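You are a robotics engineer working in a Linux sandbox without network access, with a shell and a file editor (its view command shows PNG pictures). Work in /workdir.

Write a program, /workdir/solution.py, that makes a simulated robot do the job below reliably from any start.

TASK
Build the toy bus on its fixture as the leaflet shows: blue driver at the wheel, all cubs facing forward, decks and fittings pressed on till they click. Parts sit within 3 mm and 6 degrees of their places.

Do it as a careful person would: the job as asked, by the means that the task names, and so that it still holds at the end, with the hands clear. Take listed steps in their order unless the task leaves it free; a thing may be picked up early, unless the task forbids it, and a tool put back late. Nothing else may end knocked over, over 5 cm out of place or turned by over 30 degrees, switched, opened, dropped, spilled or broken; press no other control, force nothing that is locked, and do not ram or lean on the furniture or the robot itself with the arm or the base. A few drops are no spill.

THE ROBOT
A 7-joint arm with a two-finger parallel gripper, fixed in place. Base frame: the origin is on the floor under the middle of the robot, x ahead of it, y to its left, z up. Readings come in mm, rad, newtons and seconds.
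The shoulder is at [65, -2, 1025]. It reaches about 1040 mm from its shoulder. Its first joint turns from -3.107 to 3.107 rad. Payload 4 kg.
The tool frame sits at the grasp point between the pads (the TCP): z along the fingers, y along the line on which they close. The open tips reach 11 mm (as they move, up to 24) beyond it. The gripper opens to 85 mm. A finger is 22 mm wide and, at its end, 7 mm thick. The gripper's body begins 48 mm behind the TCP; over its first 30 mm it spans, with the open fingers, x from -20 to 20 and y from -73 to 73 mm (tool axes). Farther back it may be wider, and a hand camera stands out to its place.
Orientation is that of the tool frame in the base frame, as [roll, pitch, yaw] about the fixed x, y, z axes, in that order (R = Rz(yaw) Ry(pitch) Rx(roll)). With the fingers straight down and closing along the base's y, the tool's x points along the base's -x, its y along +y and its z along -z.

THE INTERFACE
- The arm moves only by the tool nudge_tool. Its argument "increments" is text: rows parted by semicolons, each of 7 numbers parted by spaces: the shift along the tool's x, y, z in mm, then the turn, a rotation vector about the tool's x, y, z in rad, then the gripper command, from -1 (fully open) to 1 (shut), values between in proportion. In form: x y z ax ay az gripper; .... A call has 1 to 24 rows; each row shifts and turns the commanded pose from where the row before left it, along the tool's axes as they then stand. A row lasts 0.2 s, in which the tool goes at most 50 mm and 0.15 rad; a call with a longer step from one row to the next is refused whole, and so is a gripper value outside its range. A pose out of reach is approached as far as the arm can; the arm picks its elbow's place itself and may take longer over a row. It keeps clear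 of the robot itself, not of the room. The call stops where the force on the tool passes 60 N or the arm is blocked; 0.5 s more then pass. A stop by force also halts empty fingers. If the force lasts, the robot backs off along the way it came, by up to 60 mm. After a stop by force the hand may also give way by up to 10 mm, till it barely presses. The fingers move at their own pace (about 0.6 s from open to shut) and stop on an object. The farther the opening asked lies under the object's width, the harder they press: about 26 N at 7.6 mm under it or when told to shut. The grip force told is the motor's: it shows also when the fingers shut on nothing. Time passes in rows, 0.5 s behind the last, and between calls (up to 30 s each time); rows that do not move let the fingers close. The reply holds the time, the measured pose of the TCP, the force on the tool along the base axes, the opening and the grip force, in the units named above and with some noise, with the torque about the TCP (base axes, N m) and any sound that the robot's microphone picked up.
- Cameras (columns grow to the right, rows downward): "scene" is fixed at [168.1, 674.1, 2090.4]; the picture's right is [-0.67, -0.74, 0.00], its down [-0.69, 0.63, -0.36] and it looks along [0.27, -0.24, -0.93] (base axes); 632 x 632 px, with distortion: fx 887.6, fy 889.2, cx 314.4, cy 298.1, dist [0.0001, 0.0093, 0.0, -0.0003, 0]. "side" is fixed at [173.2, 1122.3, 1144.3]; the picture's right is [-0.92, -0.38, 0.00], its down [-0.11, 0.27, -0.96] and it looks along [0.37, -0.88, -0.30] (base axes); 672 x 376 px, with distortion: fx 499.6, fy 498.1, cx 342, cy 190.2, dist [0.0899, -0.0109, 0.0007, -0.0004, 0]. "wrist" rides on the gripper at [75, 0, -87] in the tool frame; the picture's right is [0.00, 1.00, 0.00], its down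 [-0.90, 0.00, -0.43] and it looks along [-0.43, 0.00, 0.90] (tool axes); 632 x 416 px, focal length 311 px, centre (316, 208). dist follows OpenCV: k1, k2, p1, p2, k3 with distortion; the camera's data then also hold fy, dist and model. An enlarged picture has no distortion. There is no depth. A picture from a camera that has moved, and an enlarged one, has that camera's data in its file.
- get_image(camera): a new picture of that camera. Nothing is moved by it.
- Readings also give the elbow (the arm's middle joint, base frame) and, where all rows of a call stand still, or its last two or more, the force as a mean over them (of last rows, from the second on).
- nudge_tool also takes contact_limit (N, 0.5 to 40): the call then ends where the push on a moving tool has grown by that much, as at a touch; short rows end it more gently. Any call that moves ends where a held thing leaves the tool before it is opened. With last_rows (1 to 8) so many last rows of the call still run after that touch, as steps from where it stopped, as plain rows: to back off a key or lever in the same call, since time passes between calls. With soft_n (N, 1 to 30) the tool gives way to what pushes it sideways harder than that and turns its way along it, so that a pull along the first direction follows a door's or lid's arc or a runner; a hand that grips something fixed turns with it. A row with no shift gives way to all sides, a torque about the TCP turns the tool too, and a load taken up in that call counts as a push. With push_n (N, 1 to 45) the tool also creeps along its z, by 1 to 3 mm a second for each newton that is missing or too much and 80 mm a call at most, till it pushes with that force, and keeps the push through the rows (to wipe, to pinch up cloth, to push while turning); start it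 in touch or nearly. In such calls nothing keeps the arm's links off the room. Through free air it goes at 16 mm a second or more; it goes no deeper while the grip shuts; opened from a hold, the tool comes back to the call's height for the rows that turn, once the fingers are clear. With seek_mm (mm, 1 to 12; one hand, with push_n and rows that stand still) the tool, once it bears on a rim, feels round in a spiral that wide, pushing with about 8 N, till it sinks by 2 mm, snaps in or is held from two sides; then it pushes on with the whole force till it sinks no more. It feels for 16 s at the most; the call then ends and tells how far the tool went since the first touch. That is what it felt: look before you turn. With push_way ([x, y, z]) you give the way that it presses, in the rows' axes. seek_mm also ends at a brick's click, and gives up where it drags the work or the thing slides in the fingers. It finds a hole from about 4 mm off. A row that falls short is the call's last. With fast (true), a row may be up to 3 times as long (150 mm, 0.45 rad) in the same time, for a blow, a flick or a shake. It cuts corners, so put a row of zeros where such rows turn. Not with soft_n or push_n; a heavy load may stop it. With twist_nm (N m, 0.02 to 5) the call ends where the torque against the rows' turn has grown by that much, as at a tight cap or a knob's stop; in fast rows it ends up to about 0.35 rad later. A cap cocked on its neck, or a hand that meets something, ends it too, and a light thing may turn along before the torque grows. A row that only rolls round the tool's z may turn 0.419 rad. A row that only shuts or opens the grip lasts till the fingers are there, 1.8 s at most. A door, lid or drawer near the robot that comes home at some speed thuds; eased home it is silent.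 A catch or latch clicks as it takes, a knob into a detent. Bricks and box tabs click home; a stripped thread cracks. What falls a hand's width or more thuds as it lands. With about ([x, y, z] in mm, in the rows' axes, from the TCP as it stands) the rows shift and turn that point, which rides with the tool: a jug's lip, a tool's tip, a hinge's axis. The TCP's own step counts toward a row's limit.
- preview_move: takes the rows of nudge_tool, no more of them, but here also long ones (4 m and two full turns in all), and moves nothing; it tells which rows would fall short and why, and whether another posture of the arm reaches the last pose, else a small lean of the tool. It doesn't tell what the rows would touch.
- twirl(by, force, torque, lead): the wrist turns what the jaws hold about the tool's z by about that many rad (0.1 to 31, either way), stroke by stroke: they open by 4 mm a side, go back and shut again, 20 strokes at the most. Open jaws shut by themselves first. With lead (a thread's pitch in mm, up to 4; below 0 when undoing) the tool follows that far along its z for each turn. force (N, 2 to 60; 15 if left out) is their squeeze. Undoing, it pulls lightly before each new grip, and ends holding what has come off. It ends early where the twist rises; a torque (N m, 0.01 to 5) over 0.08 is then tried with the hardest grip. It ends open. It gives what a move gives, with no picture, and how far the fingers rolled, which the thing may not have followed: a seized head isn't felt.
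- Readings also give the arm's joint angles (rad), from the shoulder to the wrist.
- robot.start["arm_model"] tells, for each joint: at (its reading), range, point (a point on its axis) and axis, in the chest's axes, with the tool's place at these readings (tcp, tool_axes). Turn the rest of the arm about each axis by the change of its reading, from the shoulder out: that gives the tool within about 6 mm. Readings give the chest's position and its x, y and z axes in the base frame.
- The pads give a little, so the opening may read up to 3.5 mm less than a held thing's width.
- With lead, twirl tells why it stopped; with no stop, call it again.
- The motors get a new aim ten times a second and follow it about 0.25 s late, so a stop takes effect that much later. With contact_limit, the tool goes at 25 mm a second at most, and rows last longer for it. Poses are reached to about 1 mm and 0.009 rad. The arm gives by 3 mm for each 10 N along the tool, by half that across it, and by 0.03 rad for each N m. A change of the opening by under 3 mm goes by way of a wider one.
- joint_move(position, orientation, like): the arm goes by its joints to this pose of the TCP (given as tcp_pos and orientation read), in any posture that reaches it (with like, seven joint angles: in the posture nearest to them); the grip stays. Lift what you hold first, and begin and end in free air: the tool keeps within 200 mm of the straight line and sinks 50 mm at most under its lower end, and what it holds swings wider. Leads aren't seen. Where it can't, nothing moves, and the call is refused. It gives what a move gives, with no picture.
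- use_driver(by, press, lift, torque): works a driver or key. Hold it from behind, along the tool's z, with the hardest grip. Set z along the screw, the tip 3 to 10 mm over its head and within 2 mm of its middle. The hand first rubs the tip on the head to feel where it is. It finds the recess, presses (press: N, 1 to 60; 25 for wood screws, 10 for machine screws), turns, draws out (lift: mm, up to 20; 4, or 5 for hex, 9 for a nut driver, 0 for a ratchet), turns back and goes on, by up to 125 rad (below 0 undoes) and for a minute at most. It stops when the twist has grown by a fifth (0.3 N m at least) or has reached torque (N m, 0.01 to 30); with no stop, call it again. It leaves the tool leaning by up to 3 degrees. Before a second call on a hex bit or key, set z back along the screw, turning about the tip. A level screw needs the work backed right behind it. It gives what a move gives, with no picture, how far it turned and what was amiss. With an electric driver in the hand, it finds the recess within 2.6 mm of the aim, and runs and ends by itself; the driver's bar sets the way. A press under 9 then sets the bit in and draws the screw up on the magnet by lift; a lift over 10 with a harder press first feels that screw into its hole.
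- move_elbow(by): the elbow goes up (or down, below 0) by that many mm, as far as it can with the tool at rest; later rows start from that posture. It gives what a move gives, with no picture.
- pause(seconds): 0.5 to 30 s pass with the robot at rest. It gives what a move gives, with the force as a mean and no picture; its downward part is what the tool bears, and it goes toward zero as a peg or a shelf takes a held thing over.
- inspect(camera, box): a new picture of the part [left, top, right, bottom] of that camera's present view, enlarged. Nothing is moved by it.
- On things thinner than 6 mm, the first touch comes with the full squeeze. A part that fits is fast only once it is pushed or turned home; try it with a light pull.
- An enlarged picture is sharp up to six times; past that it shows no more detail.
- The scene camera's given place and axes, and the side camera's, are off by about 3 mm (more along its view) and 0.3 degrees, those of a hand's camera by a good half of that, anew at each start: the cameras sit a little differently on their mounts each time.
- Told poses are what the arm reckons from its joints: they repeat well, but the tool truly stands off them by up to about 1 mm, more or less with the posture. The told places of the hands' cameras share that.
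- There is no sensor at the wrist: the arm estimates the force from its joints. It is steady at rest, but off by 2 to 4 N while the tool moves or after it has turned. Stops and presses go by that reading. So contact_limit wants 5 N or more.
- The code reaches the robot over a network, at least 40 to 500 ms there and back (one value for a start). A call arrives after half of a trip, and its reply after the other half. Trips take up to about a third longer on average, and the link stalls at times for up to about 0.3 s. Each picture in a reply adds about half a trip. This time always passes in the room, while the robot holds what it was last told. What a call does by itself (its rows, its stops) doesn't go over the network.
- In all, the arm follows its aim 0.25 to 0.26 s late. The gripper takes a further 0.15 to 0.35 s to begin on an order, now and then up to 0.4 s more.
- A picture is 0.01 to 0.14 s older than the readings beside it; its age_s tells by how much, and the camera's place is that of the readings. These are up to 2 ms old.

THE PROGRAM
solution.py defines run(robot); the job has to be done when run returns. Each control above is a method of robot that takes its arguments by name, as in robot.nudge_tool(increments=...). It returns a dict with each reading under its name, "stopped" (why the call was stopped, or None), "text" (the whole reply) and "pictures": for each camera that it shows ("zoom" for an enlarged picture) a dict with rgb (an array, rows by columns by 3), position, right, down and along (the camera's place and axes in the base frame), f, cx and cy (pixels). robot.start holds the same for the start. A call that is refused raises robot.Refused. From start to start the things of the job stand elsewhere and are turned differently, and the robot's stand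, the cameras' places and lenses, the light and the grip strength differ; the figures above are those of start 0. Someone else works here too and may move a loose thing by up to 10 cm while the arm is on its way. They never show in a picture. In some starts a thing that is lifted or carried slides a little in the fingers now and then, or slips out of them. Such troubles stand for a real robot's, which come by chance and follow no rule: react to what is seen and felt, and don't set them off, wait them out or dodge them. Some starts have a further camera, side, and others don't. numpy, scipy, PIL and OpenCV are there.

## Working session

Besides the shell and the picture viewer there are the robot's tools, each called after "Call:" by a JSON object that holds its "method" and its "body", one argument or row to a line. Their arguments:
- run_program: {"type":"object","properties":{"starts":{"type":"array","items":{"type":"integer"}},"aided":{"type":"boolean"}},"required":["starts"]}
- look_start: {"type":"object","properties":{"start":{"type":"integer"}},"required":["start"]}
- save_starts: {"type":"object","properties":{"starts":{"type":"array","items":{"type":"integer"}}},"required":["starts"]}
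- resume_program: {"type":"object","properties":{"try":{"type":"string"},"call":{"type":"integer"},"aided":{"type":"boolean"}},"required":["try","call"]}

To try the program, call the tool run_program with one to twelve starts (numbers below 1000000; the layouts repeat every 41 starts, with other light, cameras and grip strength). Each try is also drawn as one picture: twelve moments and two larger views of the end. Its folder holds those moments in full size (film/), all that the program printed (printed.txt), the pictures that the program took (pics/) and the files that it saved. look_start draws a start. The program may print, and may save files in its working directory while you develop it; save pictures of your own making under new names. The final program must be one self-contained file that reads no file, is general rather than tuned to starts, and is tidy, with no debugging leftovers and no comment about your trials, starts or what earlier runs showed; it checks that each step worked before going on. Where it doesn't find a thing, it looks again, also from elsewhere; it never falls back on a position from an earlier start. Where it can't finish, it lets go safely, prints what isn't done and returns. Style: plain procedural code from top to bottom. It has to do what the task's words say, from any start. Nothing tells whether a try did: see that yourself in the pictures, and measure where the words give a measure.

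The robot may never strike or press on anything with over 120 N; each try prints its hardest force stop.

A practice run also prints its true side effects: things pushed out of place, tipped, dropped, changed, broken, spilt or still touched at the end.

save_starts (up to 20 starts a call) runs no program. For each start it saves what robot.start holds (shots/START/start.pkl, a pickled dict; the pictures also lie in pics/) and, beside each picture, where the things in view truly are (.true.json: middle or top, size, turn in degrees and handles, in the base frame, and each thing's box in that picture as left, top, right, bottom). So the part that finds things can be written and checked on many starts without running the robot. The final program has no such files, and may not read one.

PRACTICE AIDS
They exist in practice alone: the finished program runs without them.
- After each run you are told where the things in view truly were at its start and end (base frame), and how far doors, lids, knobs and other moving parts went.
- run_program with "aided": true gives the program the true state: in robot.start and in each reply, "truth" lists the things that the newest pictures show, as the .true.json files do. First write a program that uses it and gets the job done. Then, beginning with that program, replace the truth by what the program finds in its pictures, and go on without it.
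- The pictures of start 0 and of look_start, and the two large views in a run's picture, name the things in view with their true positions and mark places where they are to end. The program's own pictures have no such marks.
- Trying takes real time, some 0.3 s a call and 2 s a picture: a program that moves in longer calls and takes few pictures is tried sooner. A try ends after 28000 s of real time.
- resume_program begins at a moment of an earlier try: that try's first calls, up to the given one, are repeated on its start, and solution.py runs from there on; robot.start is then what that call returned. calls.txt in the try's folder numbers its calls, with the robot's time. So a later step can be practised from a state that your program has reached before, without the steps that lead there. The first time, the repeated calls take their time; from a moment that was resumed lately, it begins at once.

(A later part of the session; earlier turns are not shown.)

```bash
cd /workdir; cat src/10_geom.py src/20_shapes.py
```

```text
# ---------------------------------------------------------------- geometry

def unit(v):
    v = np.asarray(v, float)
    return v / np.maximum(np.linalg.norm(v, axis=-1, keepdims=True), 1e-12)


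def wrap(angle, period=360.0):
    return (angle + period / 2) % period - period / 2


def level(angle):
    """The level unit vector with this heading in degrees."""
    return np.array([np.cos(np.radians(angle)), np.sin(np.radians(angle)), 0.0])


def pose(place=(0, 0, 0), yaw=0.0, turn=None):
    T = np.eye(4)
    T[:3, :3] = Rotation.from_euler("z", yaw, degrees=True).as_matrix() if turn is None else turn
    T[:3, 3] = place
    return T


def apply(T, points):
    return np.asarray(points, float) @ T[:3, :3].T + T[:3, 3]


def inverse(T):
    return pose(-T[:3, :3].T @ T[:3, 3], turn=T[:3, :3].T)


def twist(step):
    """The pose for a shift (mm) and a rotation vector (degrees)."""
    return pose(step[:3], turn=Rotation.from_rotvec(step[3:], degrees=True).as_matrix())


def untwist(T):
    return np.r_[T[:3, 3], Rotation.from_matrix(T[:3, :3]).as_rotvec(degrees=True)]


def yaw_of(T):
    return np.degrees(np.arctan2(T[1, 0], T[0, 0]))


def lean_of(T):
    return np.degrees(np.arccos(np.clip(T[2, 2], -1, 1)))


def circle(radius, x=0.0, y=0.0, n=24):
    a = 2 * np.pi * np.arange(n) / n
    return np.c_[x + radius * np.cos(a), y + radius * np.sin(a)]


def oblong(x0, x1, y0, y1):
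    return np.array([[x0, y0], [x1, y0], [x1, y1], [x0, y1]], float)


def at_height(outline, z):
    return np.c_[outline, np.full(len(outline), float(z))]


def prism(outline, z0, z1):
    return np.vstack([at_height(outline, z0), at_height(outline, z1)])


def box(x0, x1, y0, y1, z0, z1):
    return prism(oblong(x0, x1, y0, y1), z0, z1)


def lathe(profile, x=0.0, y=0.0, n=24):
    """Points of a turned solid; the profile lists (radius, height)."""
    return np.vstack([at_height(circle(r, x, y, n), z) for r, z in profile])


def ball(middle, radii, n=16):
    a = np.linspace(-1.45, 1.45, n // 2 + 1)
    return lathe(zip(np.cos(a), np.sin(a)), n=n) * radii + middle


def skin(faces, pitch):
    """Points about a pitch apart all over these triangles."""
    points = []
    for a, b, c in faces:
        n = int(max(np.linalg.norm(b - a), np.linalg.norm(c - a), np.linalg.norm(c - b)) / pitch) + 1
        i, j = np.triu_indices(n + 1)
        points.append(a + np.outer(i / n, b - a) + np.outer(1 - j / n, c - a))
    points = np.vstack(points)
    return points[np.unique(np.round(points / pitch), axis=0, return_index=True)[1]]


def build(solids, marks=(), period=360, roll=360):
    """A shape from convex solids (paint, points) and closed lines drawn on them (points, outward normal).

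    It looks the same after a turn by the period about its z (0 for a round thing), or by the roll about its y.
    """
    corners, edges, sides, planes, paints, faces = [], [], [], [], [], []
    count = 0
    for paint, points in solids:
        hull = ConvexHull(points)
        normals = hull.equations[:, :3]
        for i, (face, neighbours) in enumerate(zip(hull.simplices, hull.neighbors)):
            for k, j in enumerate(neighbours):
                if j > i and normals[i] @ normals[j] < 0.9999:
                    edges.append(np.delete(face, k) + count)
                    sides.append([normals[i], normals[j]])
        planes.append(np.unique(hull.equations.round(5), axis=0))
        paints.append(paint)
        faces += list(points[hull.simplices])
        corners.append(points)
        count += len(points)
    sharp = [a @ b < 0.6 for a, b in sides]
    for points, normal in marks:
        n = len(points)
        edges += [[count + i, count + (i + 1) % n] for i in range(n)]
        sides += [[unit(normal)] * 2] * n
        sharp += [True] * n
        corners.append(points)
        count += n
    corners = np.vstack(corners)
    low, high = corners.min(0), corners.max(0)
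    radius = np.linalg.norm(high - low) / 2
    return dict(corners=corners, edges=np.array(edges), sides=np.array(sides), sharp=np.array(sharp),
                planes=planes, paints=np.array(paints), solids=[points for _, points in solids],
                middle=(low + high) / 2, radius=radius, period=period, roll=roll,
                skin=skin(faces, max(1.5, radius / 40)))


def first_hits(shape, eye, points, margin=0.0):
    """Where the rays from the eye through the points enter the shape (1 is at the point), and which solid."""
    rays = (points - eye).astype(np.float32)
    nearest, solid = np.full(len(points), np.inf), np.full(len(points), -1)
    for k, planes in enumerate(shape["planes"]):
        rate = rays @ planes[:, :3].T.astype(np.float32)
        rate[np.abs(rate) < 1e-6] = 1e-6
        t = -(planes[:, :3] @ eye + planes[:, 3] + margin).astype(np.float32) / rate
        enter = np.where(rate < 0, t, 0).max(1)
        hit = (enter < np.where(rate > 0, t, np.inf).min(1)) & (enter < nearest)
        nearest[hit], solid[hit] = enter[hit], k
    return nearest, solid


def hidden(points, eye, things):
    """Which points lie behind any of the things, given as (shape, pose)."""
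    behind = np.zeros(len(points), bool)
    for shape, T in things:
        back = inverse(T)
        behind |= first_hits(shape, apply(back, eye), apply(back, points), 0.12)[0] < 1
    return behind


def edge_samples(shape, eye, count):
    """Corner pairs and fractions of points spread evenly over the edges that face the eye, and their pitch."""
    a, b = shape["corners"][shape["edges"].T]
    sight = unit(eye - a)
    facing = np.einsum("ijk,ik->ij", shape["sides"], sight)
    shown = ((facing[:, 0] > 0) != (facing[:, 1] > 0)) | (shape["sharp"] & (facing.min(1) > 0.12))
    length = np.linalg.norm(np.cross(b - a, sight), axis=1) * shown
    total = np.cumsum(length)
    along = (np.arange(count) + 0.5) * total[-1] / count
    which = np.searchsorted(total, along)
    return shape["edges"][which], 1 - (total[which] - along) / length[which], total[-1] / count


# ---------------------------------------------------------------- the things (x forward, z up from the foot)

UP = (0, 0, 1)


def nosed(half_length, half_width, corner):
    x, y = half_length, half_width
    return np.array([[-x, -y], [x - corner, -y], [x, corner - y], [x, y - corner], [x - corner, y], [-x, y]])


def peg(x, y, radius, z0, z1):
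    return lathe([(radius, z0), (radius, z1 - 1), (radius - 1, z1)], x, y, 12)


def flat(outline, z):
    return at_height(outline, z), UP


def facing_front(outline, x):
    return np.c_[np.full(len(outline), float(x)), outline], (1, 0, 0)


def on_both_sides(outline, y):
    return [(np.insert(outline, 1, side * y, axis=1), (0, side, 0)) for side in (-1, 1)]


def fixture_shape():
    solids = [("grey", box(-111.7, 111.7, -51.8, 51.8, 0, 6)), ("grey", box(-87.5, 87.5, -21.8, 21.8, 6, 15.7))]
    walls = [(-85.6, 0, 180, 26.2), (85.6, 0, 0, 14.1)]
    for side in (-1, 1):
        walls += [(-80.3, side * 26.6, side * 90, 5), (79.5, side * 20.5, side * 45, 8.3)]
        solids += [("grey", box(side * 111.7, side * 134.2, -12, 12, 0, 5.8)),
                   ("grey", lathe([(5.1, 5.8), (5.1, 6.7)], side * 124.4, 0, 16))]
    for x, y, yaw, half in walls:
        section = [(0, 6), (3.8, 6), (3.8, 20.9), (1.3, 20.9), (0, 19.1)]
        solids.append(("black", apply(pose((x, y, 0), yaw), [[a, b, z] for a, z in section for b in (-half, half)])))
    arrow = np.array([[15.8, -45.6], [27.2, -41.1], [15.8, -36.6]])
    return build(solids, [flat(oblong(-30, 30, -48.1, -34.1), 6), flat(arrow, 6)])


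def stand_shape():
    solids = [("grey", box(-62, 62, -42, 42, 0, 3))]
    for s in (-1, 1):
        solids += [("grey", box(s * 62, s * 84.2, -12, 12, 0, 3)), ("grey", lathe([(5, 3), (5, 6)], s * 74.2, 0, 16))]
        solids += [("grey", box(s * 31 + t * 12, s * 31 + t * 16, -42, 42, 3, 6.4)) for t in (-1, 1)]
    return build(solids, period=180)


def leaflet_shape():
    lean = pose(turn=Rotation.from_euler("y", -60, degrees=True).as_matrix())
    return build([("white", apply(lean, box(0, 303, -210, 210, 0, 2)))])


def chassis_shape():
    solids = [("blue", prism(nosed(85, 26, 12), 0.4, 8)), ("blue", peg(71, 0, 2.9, 8, 19)),
              ("blue", peg(-74, 0, 2.9, 8, 19))]
    prong = [(2.45, 8), (5.8, 8), (5.8, 21), (4.3, 21), (2.45, 18.3)]
    for s in (-1, 1):
        solids += [("blue", box(s * 20.5, s * 23, -12.5, 12.5, 8, 11.9)),
                   ("blue", box(-20.5, 20.5, s * 12.5, s * 15, 8, 11.9))]
        for t in (-1, 1):
            solids.append(("blue", box(s * 52 - 2.45, s * 52 + 2.45, t * 17, t * 22, 8, 12.8)))
            solids += [("blue", np.array([[s * 52 + u * a, t * y, z] for a, z in prong for y in (17, 22)]))
                       for u in (-1, 1)]
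    return build(solids)


def wheel_set_shape():
    def on_axle(profile, n):
        return lathe(profile, n=n)[:, [0, 2, 1]] + [0, 0, 20]

    solids = [("white", on_axle([(6, -15.1), (6, 15.1)], 16)), ("grey", on_axle([(2, -28.2), (2, 28.2)], 10))]
    marks = []
    for s in (-1, 1):
        solids.append(("black", on_axle([(18.3, s * 28.2), (19.9, s * 29.8), (19.9, s * 36.2), (18.3, s * 37.9)], 32)))
        marks += [(on_axle([(12.45, s * 28.2)], 24), (0, -s, 0)), (on_axle([(12.45, s * 37.9)], 24), (0, s, 0))]
    return build(solids, marks, period=180, roll=1)


def lower_deck_shape():
    solids = [("red", prism(nosed(85, 26, 12), 0.3, 30)), ("red", peg(41, 0, 2.4, 30, 37.2))]
    for side in (-1, 1):
        solids += [("red", peg(x, side * 19, 2.9, 30, 38.2)) for x in (-76, 44)]
        solids.append(("red", peg(67, side * 11, 2.4, 30, 37.2)))
    return build(solids, [flat(circle(12.4, x, 0, 32), 30) for x in (-52, -17, 18)])


def upper_deck_shape():
    outline = np.vstack([circle(5.4, x, y, 16) for x in (-63.7, 63.7) for y in (-20.7, 20.7)])
    marks = [flat(circle(12.1, x, 0, 32), 16) for x in (-39, -6, 27)]
    marks += [flat(circle(3.4, x, y, 16), 16) for x in (-60, 60) for y in (-19, 19)]
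    marks += [flat(oblong(42.3, 52.3, -14.2, 14.2), 16), *on_both_sides(oblong(-60, 60, 5.2, 9), 26.1)]
    return build([("yellow", prism(outline, 0.4, 16))], marks)


def bonnet_shape():
    grille = [facing_front(oblong(-10, 10, z - 1.15, z + 1.15), 14) for z in (4.1, 7.95, 11.8)]
    return build([("yellow", prism(nosed(14, 23.9, 10.7), 0.3, 14.8)), ("yellow", peg(1.4, 0, 2.45, 14.8, 22.2))],
                 grille)


def petals(heading, spread, z, radius, thickness):
    return [("purple", ball(level(heading + 72 * k) * spread + [0, 0, z], (radius, radius, thickness), 10))
            for k in range(5)]


def steering_wheel_shape():
    ring = [(7.9, 12.8), (8.7, 13), (9.3, 13.6), (9.5, 14.4), (9.4, 14.95), (9.1, 15.2)]
    spokes = [(apply(pose(yaw=yaw), at_height(oblong(1, 5.8, y, y), 15.2)[:2]), UP) for yaw in (0, 120, 240) for y in (-1, 1)]
    return build([("grey", lathe([(6, 0), (6, 1.2), (4.8, 3.9)])), ("grey", lathe([(4.8, 3), (4.8, 11.3)])),
                  ("grey", lathe(ring, n=30))], spokes, 120)


def pillar_shape():
    return build([("white", lathe([(6.9, 0), (6.9, 9), (5.55, 10.7)])), ("white", lathe([(5.55, 10), (5.55, 42)])),
                  ("white", lathe([(5.55, 41), (6.6, 41.8), (6.6, 42.1)])),
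                  ("white", lathe([(3, 42), (3, 49), (2, 50.1)], n=16))], period=0)


def cub_shape():
    a = np.linspace(0, np.pi / 2, 5)
    middle, radii = np.array([0, 0, 28.7]), np.array([10.4, 12.4, 11.3])
    solids = [("shirt", lathe([(9.5, 0.3), (10.5, 1.3), *zip(4.4 + 6.1 * np.cos(a), 14.8 + 6.1 * np.sin(a))])),
              ("cream", ball(middle, radii, 20)), ("cream", ball((9.2, 0, 26.1), (2.7, 4.45, 3.2), 10)),
              *petals(180, 3.75, 39.9, 3, 2.55)]
    marks = [facing_front(circle(1.35, 0, z, 8), 10.5) for z in (9, 13.5)]
    marks.append(facing_front(circle(1, n=8) * [1.2, 0.7] + [0, 27.3], 11.8))
    for side in (-1, 1):
        solids.append(("cream", ball((0, side * 9.5, 34.8), (2, 3.4, 3.4), 12)))
        eye = circle(1, n=8) * [0.7, 0.85] + [side * 4.85, 31.7]
        eye = np.c_[10.55 * np.sqrt(1 - (((eye - middle[1:]) / radii[1:]) ** 2).sum(1)), eye]
        marks.append((eye, (eye.mean(0) - middle) / radii ** 2))
    return build(solids, marks)


SHAPES = {
    "fixture": fixture_shape(),
    "stand": stand_shape(),
    "leaflet": leaflet_shape(),
    "chassis": chassis_shape(),
    "ballast": build([("grey", box(-19.9, 19.9, -11.8, 11.8, 0.2, 13))], period=180, roll=180),
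    "wheel set": wheel_set_shape(),
    "lower deck": lower_deck_shape(),
    "steering wheel": steering_wheel_shape(),
    "cub": cub_shape(),
    "bonnet": bonnet_shape(),
    "flower": build([("purple", lathe([(6.05, 0.2), (6.05, 10.6)])), *petals(90, 5.3, 12, 4.05, 3.45)], period=72),
    "pillar": pillar_shape(),
    "upper deck": upper_deck_shape(),
    "windscreen": build([("grey", box(-4, 4, -13, 13, 0.2, 11)), ("cyan", box(-1.85, 1.85, -16.6, 16.6, 11.7, 30.5))],
                        period=180),
}
```

```bash
cd /workdir; cat src/30_fit.py; cat src/35_find.py
```

```text
# ---------------------------------------------------------------- fitting shapes to pictures

def project(view, points):
    p = apply(inverse(view["pose"]), points)
    return p[..., :2] / np.maximum(p[..., 2:], 1e-3) * view["f"] + view["centre"]


def on_level(view, pixels, z):
    """Where the rays through these pixels meet the height z."""
    flat = (np.asarray(pixels, float) - view["centre"]) / view["f"]
    rays = np.concatenate([flat, np.ones_like(flat[..., :1])], -1) @ view["pose"][:3, :3].T
    eye = view["pose"][:3, 3]
    return eye + rays * (z - eye[2]) / rays[..., 2:]


def inside(view, pixels, border=2):
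    rows, columns = view["rgb"].shape[:2]
    return ((pixels >= border) & (pixels <= [columns - 1 - border, rows - 1 - border])).all(-1)


def sample(image, pixels):
    pixels = np.ascontiguousarray(pixels, np.float32)
    return cv2.remap(image, pixels, None, cv2.INTER_LINEAR, borderMode=cv2.BORDER_REPLICATE)


def slopes(view):
    """The picture's gradients of brightness and of two colour differences, and the level of their noise."""
    if "slopes" not in view:
        log = np.log(cv2.GaussianBlur(view["rgb"].astype(np.float32), (0, 0), 1.1) + 25)
        mixed = log @ np.array([[1 / 3, 1, 0.5], [1 / 3, -1, 0.5], [1 / 3, 0, -1]], np.float32)
        gx, gy = cv2.Scharr(mixed, -1, 1, 0) / 32, cv2.Scharr(mixed, -1, 0, 1) / 32
        view["slopes"] = gx, gy, 0.004 + 2 * np.median(np.linalg.norm(gx[::3, ::3], axis=2))
    return view["slopes"]


def edge_peaks(view, pixels, normals, reach):
    """Offsets (pixels along the normals) and strengths (0 to 1) of the picture's edges near these points."""
    gx, gy, noise = slopes(view)
    steps = np.arange(-reach - 1, reach + 2)
    line = pixels[:, None] + steps[:, None] * normals[:, None]
    nx, ny = normals[:, None, :1], normals[:, None, 1:]
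    sx, sy = sample(gx, line), sample(gy, line)
    across = np.linalg.norm(sx * nx + sy * ny, axis=2)
    lengthwise = np.linalg.norm(sy * nx - sx * ny, axis=2)
    left, mid, right = across[:, :-2], across[:, 1:-1], across[:, 2:]
    clean = np.maximum(mid - 1.5 * lengthwise[:, 1:-1], 0)
    strength = clean ** 2 / (clean ** 2 + noise ** 2) * clean ** 0.15 / 0.05 ** 0.15
    strength *= (mid >= left) & (mid > right) & inside(view, line[:, 1:-1])
    shift = 0.5 * (left - right) / np.minimum(left - 2 * mid + right, -1e-9)
    return steps[1:-1] + np.clip(shift, -0.5, 0.5), np.minimum(strength, 1.0)


def trace(shape, T, view, others=(), count=400):
    """The shape's visible edge points: base frame places, pixels, normals in the picture, and their pitch."""
    eye = view["pose"][:3, 3]
    pairs, part, pitch = edge_samples(shape, apply(inverse(T), eye), count)
    a, b = apply(T, shape["corners"][pairs.T])
    points = a + (b - a) * part[:, None]
    pixels = project(view, points)
    normals = unit(project(view, points + 0.1 * unit(b - a)) - pixels) @ np.array([[0, 1], [-1, 0]])
    keep = inside(view, pixels, 4)
    if "seen" in view:
        keep[keep] = view["seen"][tuple(pixels[keep].astype(int).T[::-1])]
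    keep[keep] = ~hidden(points[keep], eye, [(shape, T), *others, *view["blockers"]])
    return points[keep], pixels[keep], normals[keep], pitch


def sensitivity(view, points, normals, frame):
    """Pixels that edge points move along their normals for each mm and degree that they move in the frame."""
    base, local = project(view, points), apply(inverse(frame), points)
    moved = [project(view, apply(frame @ twist(step), local)) for step in np.eye(6) * 0.01]
    return np.stack([((m - base) * normals).sum(1) / 0.01 for m in moved], 1)


def pixels_per_mm(view, point):
    return view["f"] / np.linalg.norm(point - view["pose"][:3, 3])


def pivot(shape, T, axes):
    return pose(apply(T, shape["middle"]), turn=axes)


def search(shape, T, views, span, others=(), axes=np.eye(3)):
    """The pose within the span (six half ranges, mm and degrees along the axes) that covers most edges."""
    span, frame = np.array(span, float), pivot(shape, T, axes)
    traced = []
    for view in views:
        points, pixels, normals, _ = trace(shape, T, view, others, 260)
        if len(points) > 10:
            traced.append((view, pixels, normals, sensitivity(view, points, normals, frame),
                           pixels_per_mm(view, frame[:3, 3])))
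    if not traced:
        return T
    effect = np.max([np.percentile(np.abs(J), 85, axis=0) / scale for *_, J, scale in traced], 0) * span
    pitch = 0.3
    while np.prod(2 * np.ceil(effect / pitch) + 1) > 25000:
        pitch *= 1.1
    ranges = [np.linspace(-s, s, 2 * int(np.ceil(e / pitch)) + 1) for s, e in zip(span, effect)]
    steps = np.stack(np.meshgrid(*ranges), -1).reshape(-1, 6).astype(np.float32)
    score = np.zeros(len(steps))
    for view, pixels, normals, J, scale in traced:
        reach = int((np.abs(J) @ span).max()) + 2
        _, strength = edge_peaks(view, pixels, normals, reach)
        width = max(1.0, 0.7 * pitch * scale)
        near = strength.copy()
        for k in range(1, min(int(2.5 * width) + 1, reach)):
            fade = np.exp(-0.5 * (k / width) ** 2)
            near[:, k:] = np.maximum(near[:, k:], fade * strength[:, :-k])
            near[:, :-k] = np.maximum(near[:, :-k], fade * strength[:, k:])
        index = (steps @ J.T.astype(np.float32) + (reach + 0.5)).astype(np.int32)
        index += np.arange(len(J), dtype=np.int32) * near.shape[1]
        score += near.astype(np.float32).ravel()[index].sum(1)
    score *= 1 - 0.03 * (steps ** 2 / np.maximum(span, 1e-6) ** 2).mean(1)
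    return frame @ twist(steps[score.argmax()].astype(float)) @ inverse(frame) @ T


def match(view, pixels, normals, width):
    """For each point, the offset of the best edge within about the width, and how well it agrees (0 to 1)."""
    offsets, strength = edge_peaks(view, pixels, normals, int(3 * width) + 1)
    weight = strength * np.exp(-0.5 * (offsets / width) ** 2)
    rows, best = np.arange(len(pixels)), weight.argmax(1)
    return offsets[rows, best], weight[rows, best]


def refine(shape, T, views, slack, others=(), axes=np.eye(3), widths=(0.8, 0.5, 0.35, 0.25, 0.2, 0.2)):
    """The pose pulled onto the nearest edges, and its agreement. Slack is the doubt in each freedom."""
    slack, total, agreement = np.maximum(slack, 1e-4), np.zeros(6), 0.0
    for width in widths:
        frame = pivot(shape, T, axes)
        normal, target, weights = np.diag(1 / slack ** 2), -total / slack ** 2, []
        for view in views:
            points, pixels, normals, _ = trace(shape, T, view, others)
            if len(points) < 10:
                continue
            scale = pixels_per_mm(view, frame[:3, 3])
            offset, weight = match(view, pixels, normals, max(width * scale, 1.0))
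            J = sensitivity(view, points, normals, frame) / scale
            normal = normal + 2 * J.T @ (J * weight[:, None])
            target = target + 2 * J.T @ (weight * offset / scale)
            weights.append(weight)
        if not weights:
            return T, 0.0
        step = np.linalg.solve(normal, target)
        total += step
        T = frame @ twist(step) @ inverse(frame) @ T
        agreement = np.concatenate(weights).mean()
    return T, agreement


def evidence(shape, T, views, others=(), width=0.3):
    """The length of edges that the views bear out, less a fifth of all that should show."""
    total = 0.0
    for view in views:
        _, pixels, normals, pitch = trace(shape, T, view, others)
        if len(pixels):
            total += pitch * (match(view, pixels, normals, max(width * pixels_per_mm(view, T[:3, 3]), 1.0))[1] - 0.2).sum()
    return total


# ---------------------------------------------------------------- finding things on the table

HUES = {"red": (340, 372, 0.35), "orange": (8, 32, 0.5), "yellow": (32, 62, 0.3), "green": (95, 170, 0.3),
        "cyan": (170, 208, 0.15), "blue": (200, 245, 0.35), "purple": (255, 305, 0.22)}
SHIRTS = ("blue", "green", "orange")

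# What there is to find, in the order of the search: how many, and what gives each away.
STOCK = {"leaflet": (1, "print"), "chassis": (1, "blue"), "lower deck": (1, "red"), "upper deck": (1, "yellow"),
         "wheel set": (2, "dark"), "fixture": (1, "bulk"), "stand": (1, "bulk"), "bonnet": (1, "yellow"),
         "cub": (6, "purple"), "flower": (1, "purple"), "windscreen": (1, "cyan"), "steering wheel": (1, "dark"),
         "pillar": (4, "edges"), "ballast": (1, "edges")}
FURNITURE = ("leaflet", "stand", "fixture")


def pixel_grid(columns, rows):
    return np.stack(np.meshgrid(columns, rows), -1)


def stitch(tiles, whole, zoom=3):
    """One sharp view from enlarged pictures of a fixed camera, each shaded like the whole picture."""
    size = tuple(zoom * n for n in whole["rgb"].shape[1::-1])
    view = dict(whole, f=whole["f"] * zoom, centre=(whole["centre"] + 0.5) * zoom - 0.5, rgb=cv2.resize(whole["rgb"], size))
    for tile in tiles:
        shape = tile["rgb"].shape[1::-1]
        grid = pixel_grid(*[(np.arange(40) + 0.5) * n / 40 - 0.5 for n in shape])
        there = sample(cv2.blur(whole["rgb"], (3, 3)), (grid - tile["centre"]) * whole["f"] / tile["f"] + whole["centre"])
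        gain = median_filter((there + 1.0) / (sample(cv2.blur(tile["rgb"], (9, 9)), grid) + 1.0), (9, 9, 1))
        rgb = np.clip(tile["rgb"] * cv2.resize(cv2.blur(gain, (5, 5)), shape), 0, 255).astype(np.uint8)
        ratio = view["f"] / tile["f"]
        cv2.warpAffine(rgb, np.c_[np.eye(2) * ratio, view["centre"] - ratio * tile["centre"]], size, view["rgb"],
                       cv2.INTER_LINEAR, cv2.BORDER_TRANSPARENT)
    return view


def paint_maps(rgb, table):
    """For each paint, where the picture shows it, judged against the colour of the table."""
    hue, strength, light = cv2.split(cv2.cvtColor((rgb / table).astype(np.float32), cv2.COLOR_RGB2HSV))
    maps = {name: ((hue - low) % 360 < high - low) & (strength > least) & (light > 0.25)
            for name, (low, high, least) in HUES.items()}
    maps.update(black=(light < 0.8) & (strength < 0.4), white=(light > 1.1) & (strength < 0.25),
                grey=strength < 0.25, shirt=np.any([maps[name] for name in SHIRTS], 0),
                cream=(light > 0.9) & (strength > 0.06) & (strength < 0.4) & (hue > 10) & (hue < 70))
    return maps


def table_colour(view, point):
    if "bare" not in view:
        return np.full(3, np.median(view["rgb"][::8, ::8]))
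    return sample(view["bare"]["rgb"], project(view["bare"], point)[None, None])[0, 0]


def from_above(view, middle, radius, scale):
    """The view as if its camera looked straight down, cut to a square round the middle; scale is pixels a mm."""
    eye, size = view["pose"][:3, 3], 2 * int(radius * scale) + 1
    top = dict(pose=pose(eye, turn=np.diag([1.0, -1, -1])), f=scale * (eye[2] - middle[2]), centre=np.zeros(2),
               blockers=view["blockers"], table=table_colour(view, middle))
    top["centre"] = size // 2 - project(top, middle)
    fine = max(1, round(pixels_per_mm(view, middle) / scale))
    grid = pixel_grid(*[(np.arange(size * fine) + 0.5) / fine - 0.5] * 2)
    pixels = project(view, on_level(top, grid, middle[2]))
    top["rgb"] = cv2.resize(sample(view["rgb"], pixels), (size, size), interpolation=cv2.INTER_AREA)
    top["seen"] = inside(view, pixels[::fine, ::fine])
    return top


def paint_samples(shape, T, view, others=()):
    """Pixels spread over the shape, by the paint that should show there."""
    eye, corners = view["pose"][:3, 3], project(view, apply(T, shape["corners"]))
    pixels = pixel_grid(*np.linspace(corners.min(0), corners.max(0), 20).T).reshape(-1, 2)
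    pixels = pixels[inside(view, pixels)]
    points, back = on_level(view, pixels, T[2, 3] - 100), inverse(T)
    depth, solid = first_hits(shape, apply(back, eye), apply(back, points), 0.3)
    keep = solid >= 0
    keep[keep] = ~hidden(eye + (points[keep] - eye) * depth[keep, None], eye, [*others, *view["blockers"]])
    paints = shape["paints"][solid]
    found = {name: pixels[keep & (paints == name)] for name in set(shape["paints"])}
    return {name: there for name, there in found.items() if len(there) >= max(2, 0.07 * keep.sum())}


def paint_share(maps, pixels):
    return maps[tuple(np.round(pixels).astype(int).T[::-1])].mean()


def sweep(shape, turns, view, seed, reach, others=()):
    """The likeliest few poses, each in one of the turns, resting at the seed's height and within reach of it."""
    scale = min(2.4, 40 / shape["radius"])
    top = from_above(view, seed, reach + 1.6 * shape["radius"] + 10 / scale, scale)
    gx, gy, noise = slopes(top)
    maps = {name: cv2.blur(there * top["seen"].astype(np.float32), (3, 3)) for name, there in paint_maps(top["rgb"], top["table"]).items()}
    for k in range(8):
        x, y, _ = level(22.5 * k).astype(np.float32)
        clean = np.maximum(np.linalg.norm(gx * x + gy * y, axis=2) - 1.5 * np.linalg.norm(gy * x - gx * y, axis=2), 0)
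        maps[k] = clean / (clean + noise) * top["seen"]
    n, everywhere = int(reach * scale), np.ones_like(top["seen"])

    def gather(keys, pixels):
        total = np.zeros((2 * n + 1, 2 * n + 1), np.float32)
        for key, (x, y) in zip(keys, np.round(pixels).astype(int)):
            total += maps[key][y - n:y + n + 1, x - n:x + n + 1]
        return total / max(len(pixels), 1)

    best = []
    for turn in turns:
        T = pose(seed - turn @ shape["middle"], turn=turn)
        T[2, 3] = seed[2] - (shape["corners"] @ turn[2]).min() - 0.2
        _, pixels, normals, _ = trace(shape, T, dict(top, seen=everywhere), others, 140)
        keep = inside(top, pixels, n + 1)
        edges = gather(np.round(np.degrees(np.arctan2(*normals[keep].T[::-1])) / 22.5).astype(int) % 8, pixels[keep])
        paints = [gather([name] * len(there), there[inside(top, there, n + 1)])
                  for name, there in paint_samples(shape, T, top, others).items()]
        score = edges * (0.3 + sum(paints) / max(len(paints), 1))
        y, x = np.unravel_index(score.argmax(), score.shape)
        shrink = 1 - shape["middle"][2] / (view["pose"][2, 3] - seed[2])
        best.append((score.max(), pose(np.array([x - n, n - y, 0]) * shrink / scale) @ T))
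    likely = []
    for _, T in sorted(best, key=lambda pair: -pair[0]):
        if len(likely) < 3 and all(np.trace(T[:3, :3].T @ other[:3, :3]) < 2.9 for other in likely):
            likely.append(T)
    return likely


def turned(shape, T, yaw):
    """The pose turned about the shape's own upright line through its middle."""
    return T @ pose(shape["middle"], yaw) @ pose(-shape["middle"])


def turns_of(shape, rest):
    period = max(shape["period"], 1) if abs(rest[2, 2]) > 0.99 else 360
    return [pose(yaw=yaw)[:3, :3] @ rest for yaw in np.arange(0, period, 6 if shape["radius"] > 50 else 15)]


def relief(things, table):
    """A function that tells for points how high the things, or the table, stand there."""
    def cells(points):
        return tuple(np.clip(points[:, :2] / 2 + 400.5, 0, 999).astype(int).T)

    heights = np.full((1000, 1000), table, np.float32)
    points = cloud(thing for thing in things if thing["kind"] != "leaflet")
    np.maximum.at(heights, cells(points), points[:, 2])
    heights = cv2.morphologyEx(heights, cv2.MORPH_CLOSE, np.ones((3, 3)))
    return lambda points: heights[cells(points)]


def come_to_rest(shape, T, ground, steps=(0.2, 0.15, 0.1, 0.03, 0)):
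    """The pose into which the shape would sink and tip on the ground, by steps of at most so many rad."""
    local, weight = np.vstack([shape["skin"][::6], shape["corners"]]), shape["skin"].mean(0)
    for step in steps:
        points, centre = apply(T, local), apply(T, weight)
        tips = pixel_grid(*[np.linspace(-step, step, 9)] * 2).reshape(-1, 2)
        lifts = (ground(points) - points[:, 2] - tips @ (points - centre)[:, :2].T).max(1)
        best = np.argmin(lifts + 0.3 * np.linalg.norm(tips, axis=1))
        T = pose(centre) @ twist([0, 0, lifts[best], *np.degrees([tips[best, 1], -tips[best, 0]]), 0]) @ pose(-centre) @ T
    return T


def righted(shape, T):
    """The most upright of the poses that look the same as T."""
    rolls = np.arange(0, 360, shape["roll"])
    roll = rolls[np.argmax(T[2, 2] * np.cos(np.radians(rolls)) + T[2, 0] * np.sin(np.radians(rolls)))]
    return T @ pose(shape["middle"]) @ twist([0, 0, 0, 0, roll, 0]) @ pose(-shape["middle"])


def resting_turns(shape):
    """The turns in which the shape may rest: upright, on its sides and on its head."""
    turns = [np.eye(3)]
    for yaw, lean in [(yaw, 85) for yaw in range(0, shape["period"] or 1, 90)] + [(45, 160)]:
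        T = pose(turn=Rotation.from_euler("zy", [yaw, lean], degrees=True).as_matrix())
        turn = righted(shape, come_to_rest(shape, T, lambda points: 0, [0.2] * 9 + [0.1, 0.05, 0.02, 0.01]))[:3, :3]
        ups = [apply(pose(yaw=spin), turn[2]) for spin in range(0, 360, shape["period"] or 10)]
        if (np.array(ups) @ np.array(turns)[:, 2].T).max() < 0.8:
            turns.append(turn)
    return turns


def judge(shape, T, view, others=()):
    """The pose pulled onto the picture's edges, and how well edges and paints bear it out (0 to 1)."""
    scale = min(pixels_per_mm(view, T[:3, 3]), 300 / shape["radius"])
    top = from_above(view, apply(T, shape["middle"]), 1.2 * shape["radius"] + 12, scale)
    doubt = max(1.5, shape["radius"] / 25)
    T = search(shape, T, [top], (doubt, doubt, 0, 0, 0, 4 if shape["period"] else 0), others)
    T, agreement = refine(shape, T, [top], (5, 5, 0, 0, 0, 8), others, widths=np.geomspace(0.8, 0.4, 4) * max(1, doubt / 4))
    maps = paint_maps(top["rgb"], top["table"])
    shares = [paint_share(maps[name], there) for name, there in paint_samples(shape, T, top, others).items()]
    return T, agreement * (0.3 + 0.7 * np.mean(shares or [0]))


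def shirt_votes(T, view, others=()):
    """How much of a cub's shirt shows each of the shirt colours."""
    there = paint_samples(SHAPES["cub"], T, view, others).get("shirt", np.zeros((0, 2)))
    maps = paint_maps(sample(view["rgb"], there[None]), table_colour(view, T[:3, 3])) if len(there) else {}
    return {name: maps[name].sum() / (len(there) + 10) if maps else 0.0 for name in SHIRTS}


def table_top(top):
    """The bare table's pixels in a view from above (the largest plain area), and those that it surrounds."""
    gx, gy, noise = slopes(top)
    rough = np.sqrt((gx ** 2 + gy ** 2).sum(2)) > 2 * noise
    plain = top["seen"] & (distance_transform_edt(~rough) > 3)
    _, labels, stats, _ = cv2.connectedComponentsWithStats(plain.astype(np.uint8), connectivity=4)
    plain = labels == 1 + stats[1:, cv2.CC_STAT_AREA].argmax()
    closed = distance_transform_edt(distance_transform_edt(~np.pad(plain, 40)) < 32)[40:-40, 40:-40] > 31
    return plain, binary_fill_holes(closed | plain) & top["seen"]


def spread(image, sigma):
    """A wide blur, done on a smaller copy."""
    step = max(1.0, sigma / 3)
    small = cv2.resize(image.astype(np.float32), None, fx=1 / step, fy=1 / step, interpolation=cv2.INTER_AREA)
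    return cv2.resize(cv2.GaussianBlur(small, (0, 0), sigma / step), image.shape[1::-1])


def blot(mask, view, thing):
    """Clears the pixels of the mask that the thing accounts for."""
    shape, T = SHAPES[thing["kind"]], thing["T"]
    rim = int((5 + shape["radius"] ** 2 / 8000) * pixels_per_mm(view, T[:3, 3]))
    for solid in shape["solids"]:
        outline = cv2.convexHull(np.round(project(view, apply(T, solid))).astype(np.int32))
        cv2.polylines(cv2.fillConvexPoly(mask, outline, 0), [outline], True, 0, rim)


def as_blockers(things):
    return [(SHAPES[thing["kind"]], thing["T"]) for thing in things]


def corners_of(thing):
    return apply(thing["T"], SHAPES[thing["kind"]]["corners"])


def middle_of(thing):
    return apply(thing["T"], SHAPES[thing["kind"]]["middle"])


def skin_of(thing):
    return apply(thing["T"], SHAPES[thing["kind"]]["skin"])


def cloud(things):
    return np.vstack([np.zeros((0, 3))] + [skin_of(thing) for thing in things])


def clashes(thing, things):
    """Whether the thing would stand partly inside any of the things."""
    points = skin_of(thing)[::3]
    for shape, T in as_blockers(things):
        local = apply(inverse(T), points)
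        local = local[np.linalg.norm(local - shape["middle"], axis=1) < shape["radius"]]
        if sum(((local @ planes[:, :3].T + planes[:, 3]).max(1) < -0.7).sum() for planes in shape["planes"]) > 0.02 * len(points):
            return True
    return False


def best_near(kind, view, seed, things, rest=np.eye(3), ground=None):
    """The best fitting thing of this kind near the seed that rests in this way; with a ground, also on other things."""
    shape = SHAPES[kind]
    turns = turns_of(shape, rest)
    near = as_blockers(thing for thing in things if np.linalg.norm(thing["T"][:3, 3] - seed) < 200)
    if kind == "leaflet":
        turns = [turn for turn in turns if turn[:, 0] @ unit(seed * [1, 1, 0]) > 0.5]
        for reach in (200, 120):
            seed = np.r_[apply(sweep(shape, turns, view, seed, reach)[0], shape["middle"])[:2], seed[2]]
    guesses = sweep(shape, turns, view, seed, min(0.8 * shape["radius"] + 6, 80), near if kind == "stand" else ())
    judged = sorted((judge(shape, T, view, near) for T in guesses), key=lambda pair: -pair[1])
    if shape["period"] == 360 and kind != "leaflet":
        judged.append(judge(shape, turned(shape, judged[0][0], 180), view, near))
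    found = [thing for T, score in judged if not clashes(thing := dict(kind=kind, T=T, score=score), things)]
    for T in guesses if ground else ():
        middle = apply(T, shape["middle"])
        rise = apply(come_to_rest(shape, T, ground), shape["middle"])[2] - middle[2]
        if abs(rise) > 2:
            T = pose(on_level(view, project(view, middle), middle[2] + rise) - middle) @ T
            T, score = judge(shape, come_to_rest(shape, T, ground), view, near)
            found.append(dict(kind=kind, T=T, score=score))
    return max(found, key=lambda thing: thing["score"], default=dict(score=0))


def changes(view, before):
    """The view with a map of what has changed (0 to 1) since the earlier one in the place of its picture."""
    now, then = (np.log(cv2.GaussianBlur(one["rgb"].astype(np.float32), (0, 0), 1) + 25) for one in (view, before))
    change = np.linalg.norm(now - then - np.median(now - then, (0, 1)), axis=2)
    least = max(0.12, 4 * np.median(change))
    return dict(view, rgb=np.clip(change / least - 1, 0, 1).astype(np.float32))


def lacking(things):
    counts = {kind: count - sum(thing["kind"] == kind for thing in things) for kind, (count, _) in STOCK.items()}
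    return {kind: count for kind, count in counts.items() if count > 0}


def find_fallen(kind, view, ray, things, changed):
    """The best fitting thing of this kind, in any posture, at about the place that the ray from the camera meets."""
    shape, ground = SHAPES[kind], relief(things, ray[-1, 2])
    met = ray[np.argmax(ground(ray) > ray[:, 2] - 0.5)]
    seed = np.r_[on_level(view, project(view, met), met[2] + shape["middle"][2])[:2], met[2]]
    best = dict(score=0)
    for rest in resting_turns(shape):
        thing = best_near(kind, view, seed, things, rest, ground if changed else None)
        if thing["score"] and changed:
            share = sample(changed["rgb"], project(changed, skin_of(thing))[None]).mean()
            thing["score"] *= 0.6 + 0.6 * share if lies_on_table(thing, ray[-1, 2]) else 1.2 * share
        best = max(best, thing, key=lambda thing: thing["score"])
        if best["score"] > 0.7:
            break
    return best


def lies_on_table(thing, table):
    return corners_of(thing)[:, 2].min() < table + 4.5


def find_things(view, middle, radius, things, fallen=False, mistaken=()):
    """Adds to the things those of the stock that are lacking and show in the view, near this middle of the table.

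    Gives the view from above, and in it the pixels of the table on which nothing unknown stands.
    """
    top = from_above(view, middle, radius, 0.8)
    plain, table = table_top(top)
    bare = spread(top["rgb"] * plain[..., None], 50) + 0.01 * np.median(top["rgb"][plain], 0)
    view["bare"] = dict(top, rgb=(bare / (spread(plain, 50)[..., None] + 0.01)).astype(np.float32))
    signs = paint_maps(top["rgb"], view["bare"]["rgb"])
    gx, gy, noise = slopes(top)
    edges = np.sqrt((gx ** 2 + gy ** 2).sum(2)) > 4 * noise
    signs.update(edges=edges, bulk=~plain, dark=signs["black"] & edges,
                 print=edges * spread(signs["white"], 8) * (top["seen"] & ~table & (distance_transform_edt(~table) < 200)))
    changed, free = view.get("changes"), table.astype(np.float32)
    fresh = free * from_above(changed, middle, radius, 0.8)["rgb"] if changed else 0 * free
    for thing in things:
        blot(free, top, thing)

    def accept(thing):
        things.append(thing)
        blot(free, top, thing)
        blot(fresh, top, thing)

    def worth(thing):
        return thing["score"] - 0.1 * sum(one["kind"] == thing["kind"] and clashes(thing, [one]) for one in mistaken)

    def seeds(kind, count):
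        """The pixels at which the kind's sign shows best on the free table, then those that have changed most."""
        size = SHAPES[kind]["radius"]
        for sign, mask in ((signs[STOCK[kind][1]], 1 if kind == "leaflet" else free), (fresh, 1)):
            untried = np.ones_like(free)
            for _ in range(count + (2 + 2 * fallen if size > 40 else 10)):
                for thing in doubtful:
                    cv2.circle(untried, np.int32(project(top, middle_of(thing))), int(size), 0, -1)
                density = (spread(sign * mask, 0.35 * size) - spread(sign * mask, 1.2 * size)) * untried
                y, x = np.unravel_index(density.argmax(), density.shape)
                if density[y, x] < 0.01 or kind not in lacking(things):
                    break
                cv2.circle(untried, (int(x), int(y)), int(0.55 * size), 0, -1)
                yield x, y

    for kind, count in lacking(things).items():
        shape, doubtful = SHAPES[kind], []
        for x, y in seeds(kind, count):
            if fallen and kind not in FURNITURE:
                ray = np.array([on_level(top, (x, y), middle[2] + rise) for rise in range(150, -1, -2)])
                thing = find_fallen(kind, view, ray, things, changed)
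            else:
                seed = on_level(top, (x, y), middle[2] + shape["middle"][2])
                thing = best_near(kind, view, np.r_[seed[:2], middle[2] + 3 * (kind == "wheel set")], things)
            if thing["score"] > 0.3 and worth(thing) > 0.6:
                accept(thing)
            elif thing["score"] > 0.3:
                doubtful.append(thing)
        for thing in sorted(doubtful, key=worth, reverse=True):
            if kind in lacking(things) and worth(thing) > 0.25 and not clashes(thing, [one for one in things if one["kind"] == kind or not fallen]):
                accept(thing)
    return top, table & ((distance_transform_edt(~plain) < 5) | (distance_transform_edt(~table | (free > 0)) < 14))
```

```bash
cd /workdir; cat dev/dbg.py dev/lib1.py dev/mkres.py dev/far.py dev/mk.sh dev/lg.sh dev/st.py dev/sub.py; ls runs | tail -30
```

```text
# ======== development hooks
import pickle, time, traceback, copy, sys, builtins
np.set_printoptions(precision=2,suppress=True,linewidth=200)
PICS=[0]; MAXPICS=520; LOG=[]; CALLS=[0]; LAST=[None]; SNAPS={}; TEXT=[]
def log(*a): TEXT.append(' '.join(str(x) for x in a))
def print(*a,**k):
    log('!!',*a); builtins.print('[%d]'%CALLS[0],*a)
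def slim(v): return {k:(slim(x) if k=='changes' else x) for k,x in v.items() if k not in ('rgb','slopes','bare','seen')}
class Spy:
    def __init__(s,r): s.r=r; s.start=r.start; s.Refused=r.Refused; LAST[0]=r.start
    def __getattr__(s,n):
        f=getattr(s.r,n)
        def g(**k):
            CALLS[0]+=1; PICS[0]+=n in('inspect','get_image')
            assert PICS[0]<MAXPICS,'too many pictures'
            r=f(**k); LAST[0]=r if 'time_s' in r else LAST[0]
            if n not in ('inspect','get_image'):
                extra=[l for l in r['text'].split('\n') if l.split(':')[0] not in ('time_s','tcp_pos','orientation','force','torque','gripper_width','gripper_force','joint angles','elbow','chest position','chest axes','mean force') and not l.startswith('joints allow')]
                if extra or n!='nudge_tool': log('    [%d]'%CALLS[0],n if n!='nudge_tool' else '',' | '.join(extra)[:260],'tcp',np.array(r['tcp_pos']),'w',r['gripper_width'],'' if n=='nudge_tool' and 'changed by' in r['text'] else np.array(r['joint angles']))
            return r
        return g
def wrapper(name):
    def deco(f):
        old=globals()[name]
        def g(*a,**k): return f(old,*a,**k)
        globals()[name]=g
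    return deco
def caller(): return [f.name for f in traceback.extract_stack()[:-1] if f.name not in ('g','w','<listcomp>','<genexpr>','<lambda>','caller','logfit')]
@wrapper('enlarged')
def w(old,*a,**k):
    v=old(*a,**k); v['call']=CALLS[0]; return v
def logfit(who,thing,views,T,a,axes=np.eye(3),**k):
    fr=pivot(SHAPES[thing['kind']],thing['T'],axes)
    log('  fit[%d] %s %s a=%.2f d='%(CALLS[0],who,thing['kind'],a),untwist(inverse(fr)@T@inverse(thing['T'])@fr))
    LOG.append(dict(who=who,kind=thing['kind'],T0=thing['T'],T=T,a=a,views=[slim(v) for v in views],near=[(t['kind'],t['T']) for t in around(thing)],axes=axes,**k))
@wrapper('fit')
def w(old,thing,views,*a,**k):
    T,s=old(thing,views,*a,**k); who=caller()[-1]
    if who in ('reach_for','check_bus'): logfit(who,thing,views,T,s)
    return T,s
@wrapper('best_way_round')
def w(old,thing,T,views,slack):
    T,s=old(thing,T,views,slack); who=caller()[-1]
    if who!='fit_freely': logfit(who,thing,views,T,s)
    return T,s
@wrapper('fit_freely')
def w(old,thing,guesses,views):
    T,s=old(thing,guesses,views); logfit('FREE '+caller()[-1],thing,views,T,s); log('     lean %.0f bottom %.1f'%(lean_of(T),bottom_of(thing['kind'],T)-STATE['table'])); return T,s
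VIEW=[None]
@wrapper('hand_view')
def w(old,*a,**k):
    VIEW[0]=old(*a,**k); return VIEW[0]
@wrapper('fit_in_hand')
def w(old,hold,tries):
    h,s=old(hold,tries); v=VIEW[0]; logfit('in_hand',dict(STATE['held'],T=v['tool']@hold),[v],v['tool']@h,s,v['tool'][:3,:3]); LOG[-1]['near']=[(t['kind'],t['T']) for t in around(STATE['held'])]; return h,s
def save():
    pickle.dump(dict(log=LOG,snaps=SNAPS),open('dbg.pkl','wb')); open('log.txt','w').write('\n'.join(TEXT)+'\n')
def snap():
    SNAPS[CALLS[0]]=copy.deepcopy({k:(slim(v) if k.endswith('view') and v else v) for k,v in STATE.items() if k not in ('robot','bare table')})
SEEN=[None]
@wrapper('advance')
def w(old,step):
    if SEEN[0] is not step:
        SEEN[0]=step
        log('STEP',STEPS.index(step),step,'call',CALLS[0],'t=%.0f'%LAST[0]['time_s'],'cpu %.0f'%time.process_time())
    snap(); return old(step)
@wrapper('recover')
def w(old):
    snap(); log('RECOVER call',CALLS[0],'holding',holding(),STATE['width']); return old()
@wrapper('check_bus')
def w(old):
    snap(); log(' check_bus call',CALLS[0]); return old()
@wrapper('take_stock')
def w(old):
    snap(); before=list(STATE['things']); c=CALLS[0]; old()
    (print if before else log)('STOCK call',c,'-',CALLS[0],'lacking',lacking(STATE['things']),'gone',[t['kind'] for t in before if not any(t is u for u in STATE['things'])],'new',['%s %s %.2f%s'%(t['kind'],t['T'][:3,3].round().astype(int).tolist(),t['score'],' LEAN %.0f'%lean_of(t['T']) if lean_of(t['T'])>5 else '') for t in STATE['things'] if not any(t is u for u in before) and (before or t['score']<0.5)])
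@wrapper('calibrate')
def w(old,f):
    old(f); log('mount',untwist(STATE['mount']),'table %.2f'%STATE['table'],'fixture',f['T'][:3,3],'%.2f'%yaw_of(f['T']))
@wrapper('pick')
def w(old,thing,plan):
    log('  pick' if 'fit_on' in caller() else '  SHIFT',thing['kind'],thing['T'][:3,3],'yaw %.1f lean %.0f'%(yaw_of(thing['T']),lean_of(thing['T'])),'tilt %.0f'%(180-lean_of(thing['T']@plan['pose'])),'w %.1f %.1f'%(plan['width'],plan['opening']),'room %.1f'%plan['room'],'to',plan['goal'][:3,3],'lean %.0f'%lean_of(plan['goal']),{k:round(float(v),2) for k,v in thing.get('shirt',{}).items()} or '')
    old(thing,plan); log('  held w=%.1f f=%.1f'%(STATE['width'],LAST[0]['gripper_force']))
@wrapper('look_in_hand')
def w(old):
    h=STATE['hold']; old()
    if h is not STATE['hold']: log('  SLID',untwist(STATE['hold']@inverse(h)))
@wrapper('press')
def w(old,goal,force):
    old(goal,force); log('  pressed %d: off'%force,STATE['tool'][:3,3]-goal[:3,3],'F',np.array(LAST[0]['force']))
@wrapper('rake')
def w(old,thing,plan):
    log('  RAKE',thing['kind'],thing['T'][:3,3],plan['way'],plan['length'],polar(plan['tool'])); old(thing,plan)
@wrapper('run')
def w(old,robot):
    try: old(Spy(robot))
    except Exception: print(traceback.format_exc())
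    print('END pics',PICS[0],'t=%.0f'%LAST[0]['time_s'],'cpu %.0f'%time.process_time())
    save()
import copy
exec(open('/workdir/dev/v.py').read())
def restore(d,call=None):
    c=max(k for k in d['snaps'] if call is None or k<=call)
    STATE.clear(); STATE.update(copy.deepcopy(d['snaps'][c]))
    STATE.setdefault("failed reaches",[])
    for t in STATE['things']:
        if t.get('built'): t['built']=next(s for s in STEPS if s==t['built'])
    return c
def picfiles(d): return sorted(glob.glob(d['dir']+'/pics/*.png'),key=lambda f:int(f.split('/')[-1].split('_')[0]))
def pview(f,m=np.eye(4)):
    j=json.load(open(f[:-3]+'json')); j['rgb']=cv2.imread(f)[:,:,::-1].copy(); return make_view(j,m)
def surveys(d):
    fs=picfiles(d); sc=lambda f: json.load(open(f[:-3]+'json'))['position']
    return [i for i,f in enumerate(fs[:-9]) if f.endswith('scene.png') and not f.endswith('000_scene.png') and fs[i+1].endswith('zoom.png') and np.allclose(sc(f),sc(fs[i+1]),atol=1)]
def survey_of(d,n):
    fs=picfiles(d); ss=surveys(d); k=ss[n]; whole=pview(fs[k],STATE['scene mount'])
    v=stitch([pview(f) for f in fs[k+1:k+10]],whole)
    gl=[i for i in range(3,k) if fs[i].endswith('scene.png') and i not in ss]
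    if gl: v['changes']=changes(whole,pview(fs[gl[-1]],STATE['scene mount']))
    return v
def plain_of(d):
    now=dict(STATE); c=sorted(d['snaps'])[1]; restore(d,c); th=STATE['things']; STATE.update(now)
    STATE['table view'],STATE['bare table']=find_things(survey_of(d,0) if 0 else dict(survey_of(d,0),pose=pview(picfiles(d)[surveys(d)[0]])['pose']),np.array([600,200,740]),650,th)
    STATE['table view']['pose']=pose(STATE['table view']['pose'][:3,3]+the('fixture')['T'][:3,3]-[t for t in th if t['kind']=='fixture'][0]['T'][:3,3],turn=STATE['table view']['pose'][:3,:3])
# usage: python3 dev/mkres.py RUN CALL [body.py] -> dev/res.py (state of the snapshot embedded); prints the call to resume at
import base64,zlib
exec(open('/workdir/dev/lib1.py').read())
d=loadlog(sys.argv[1]); restore(d,100); plain_of(d); tv=STATE['table view'],STATE['bare table']
c=restore(d,int(sys.argv[2])); STATE['table view'],STATE['bare table']=tv
STATE['table view']={k:v for k,v in STATE['table view'].items() if k in ('pose','f','centre')}
STATE['wrist view']['rgb']=np.zeros((416,632,3),np.uint8); STATE['earlier view']=None
blob=base64.b64encode(zlib.compress(pickle.dumps(dict(STATE)))).decode()
open('/workdir/dev/res.py','w').write('''
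import base64,zlib,pickle
def begin(robot):
    STATE.clear(); STATE.update(pickle.loads(zlib.decompress(base64.b64decode(%r)))); STATE['robot']=robot
    for t in STATE['things']:
        if t.get('built'): t['built']=next(s for s in STEPS if s==t['built'])
    note(robot.pause(seconds=0.5)); STATE['aimed']=STATE['tool']
'''%blob+(open(sys.argv[3]).read() if len(sys.argv)>3 else ''))
print('resume at call',c)
exec(open('/workdir/dev/lib1.py').read())
d=loadlog('019_start61'); restore(d,100); plain_of(d); tv=STATE['table view'],STATE['bare table']
restore(d,535); STATE['table view'],STATE['bare table']=tv
STATE['things']=[the('fixture')]
def table_room(t,poses): return np.full(len(poses),50.)
for kind in sys.argv[1:]:
  print(kind)
  for r in range(820,1001,30):
    row=[]
    for yaw in range(0,91,15):
        th=dict(kind=kind,T=pose(table_spot(50,r),50+yaw)); STATE['things']=[the('fixture'),th]
        if open_grips(th,spare_grips(th),[]): row.append('grip  ')
        else:
            p=raking_plan(th,others(th)); row.append('r%3d  '%p['length'] if p else '--    ')
    print(r,' '.join(row),flush=True)
#!/bin/bash
# usage: mk.sh extra.py  -> solution.py from src + extra
cd /workdir; cat src/*.py > solution.py; for f in "$@"; do cat $f >> solution.py; done; python3 -m py_compile solution.py
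#!/bin/bash
f=/workdir/runs/$1/log.txt; [ -f $f ] || f=/workdir/runs/$1/printed.txt
sed -e 's/the force on the tool changed by as much as was asked.*tool got/TOUCH/' $f | cut -c1-${2:-230}
import sys,glob,re,numpy as np,collections
np.set_printoptions(precision=2,suppress=True,linewidth=200)
P=collections.defaultdict(list); C=collections.defaultdict(list)
def vec(s): return np.array([float(x) for x in re.search(r'\[([^\]]*)\]',s).group(1).split()])
for pat in sys.argv[1:]:
  for f in sorted(glob.glob('/workdir/runs/%s*/log.txt'%pat)):
    kind=None; step=None
    for l in open(f):
        if l.startswith('STEP'): step=int(l.split()[1])
        m=re.match(r'  (pick|SHIFT) ([a-z ]+) \[',l)
        if m: kind=(step,m.group(2))
        m=re.match(r'  pressed (9|16|25): off',l)
        if m:
            v=vec(l); P[kind].append(v)
            if v[2]>1.8 or m.group(1)!='9': print(f.split('/')[-2],kind,l.strip())
        m=re.match(r'  fit\[\d+\] check_fit ([a-z ]+) a=(\S+) d= (.*)',l)
        if m and kind and m.group(1)==kind[1]: C[kind].append(np.r_[vec(m.group(3)),float(m.group(2))])
for k in sorted(P):
    a=np.array(P[k]); a=a[a[:,2]<1.8]; c=np.array(C[k])
    print(k,len(P[k]),'press mean',a.mean(0),'sd',a.std(0),'| check mean',c.mean(0),'sd',c.std(0))
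def sub(f,a,b):
    f='/workdir/src/'+f; s=open(f).read(); assert s.count(a)==1,(f,a,s.count(a)); open(f,'w').write(s.replace(a,b))

def cut(f,start,end,new):
    f='/workdir/src/'+f; s=open(f).read(); assert s.count(start)==1,(f,start); a=s.index(start); b=s.index(end,a+1) if end else len(s); open(f,'w').write(s[:a]+new+s[b:])
014_start6
014_start8
014_start9
015_start1
015_start12
015_start14
015_start20
015_start21
015_start22
015_start23
015_start24
015_start25
015_start26
015_start27
015_start28
016_start21
017_start21
018_start20
019_start41
019_start43
019_start44
019_start45
019_start46
019_start47
019_start48
019_start50
019_start53
019_start55
019_start57
019_start61
```

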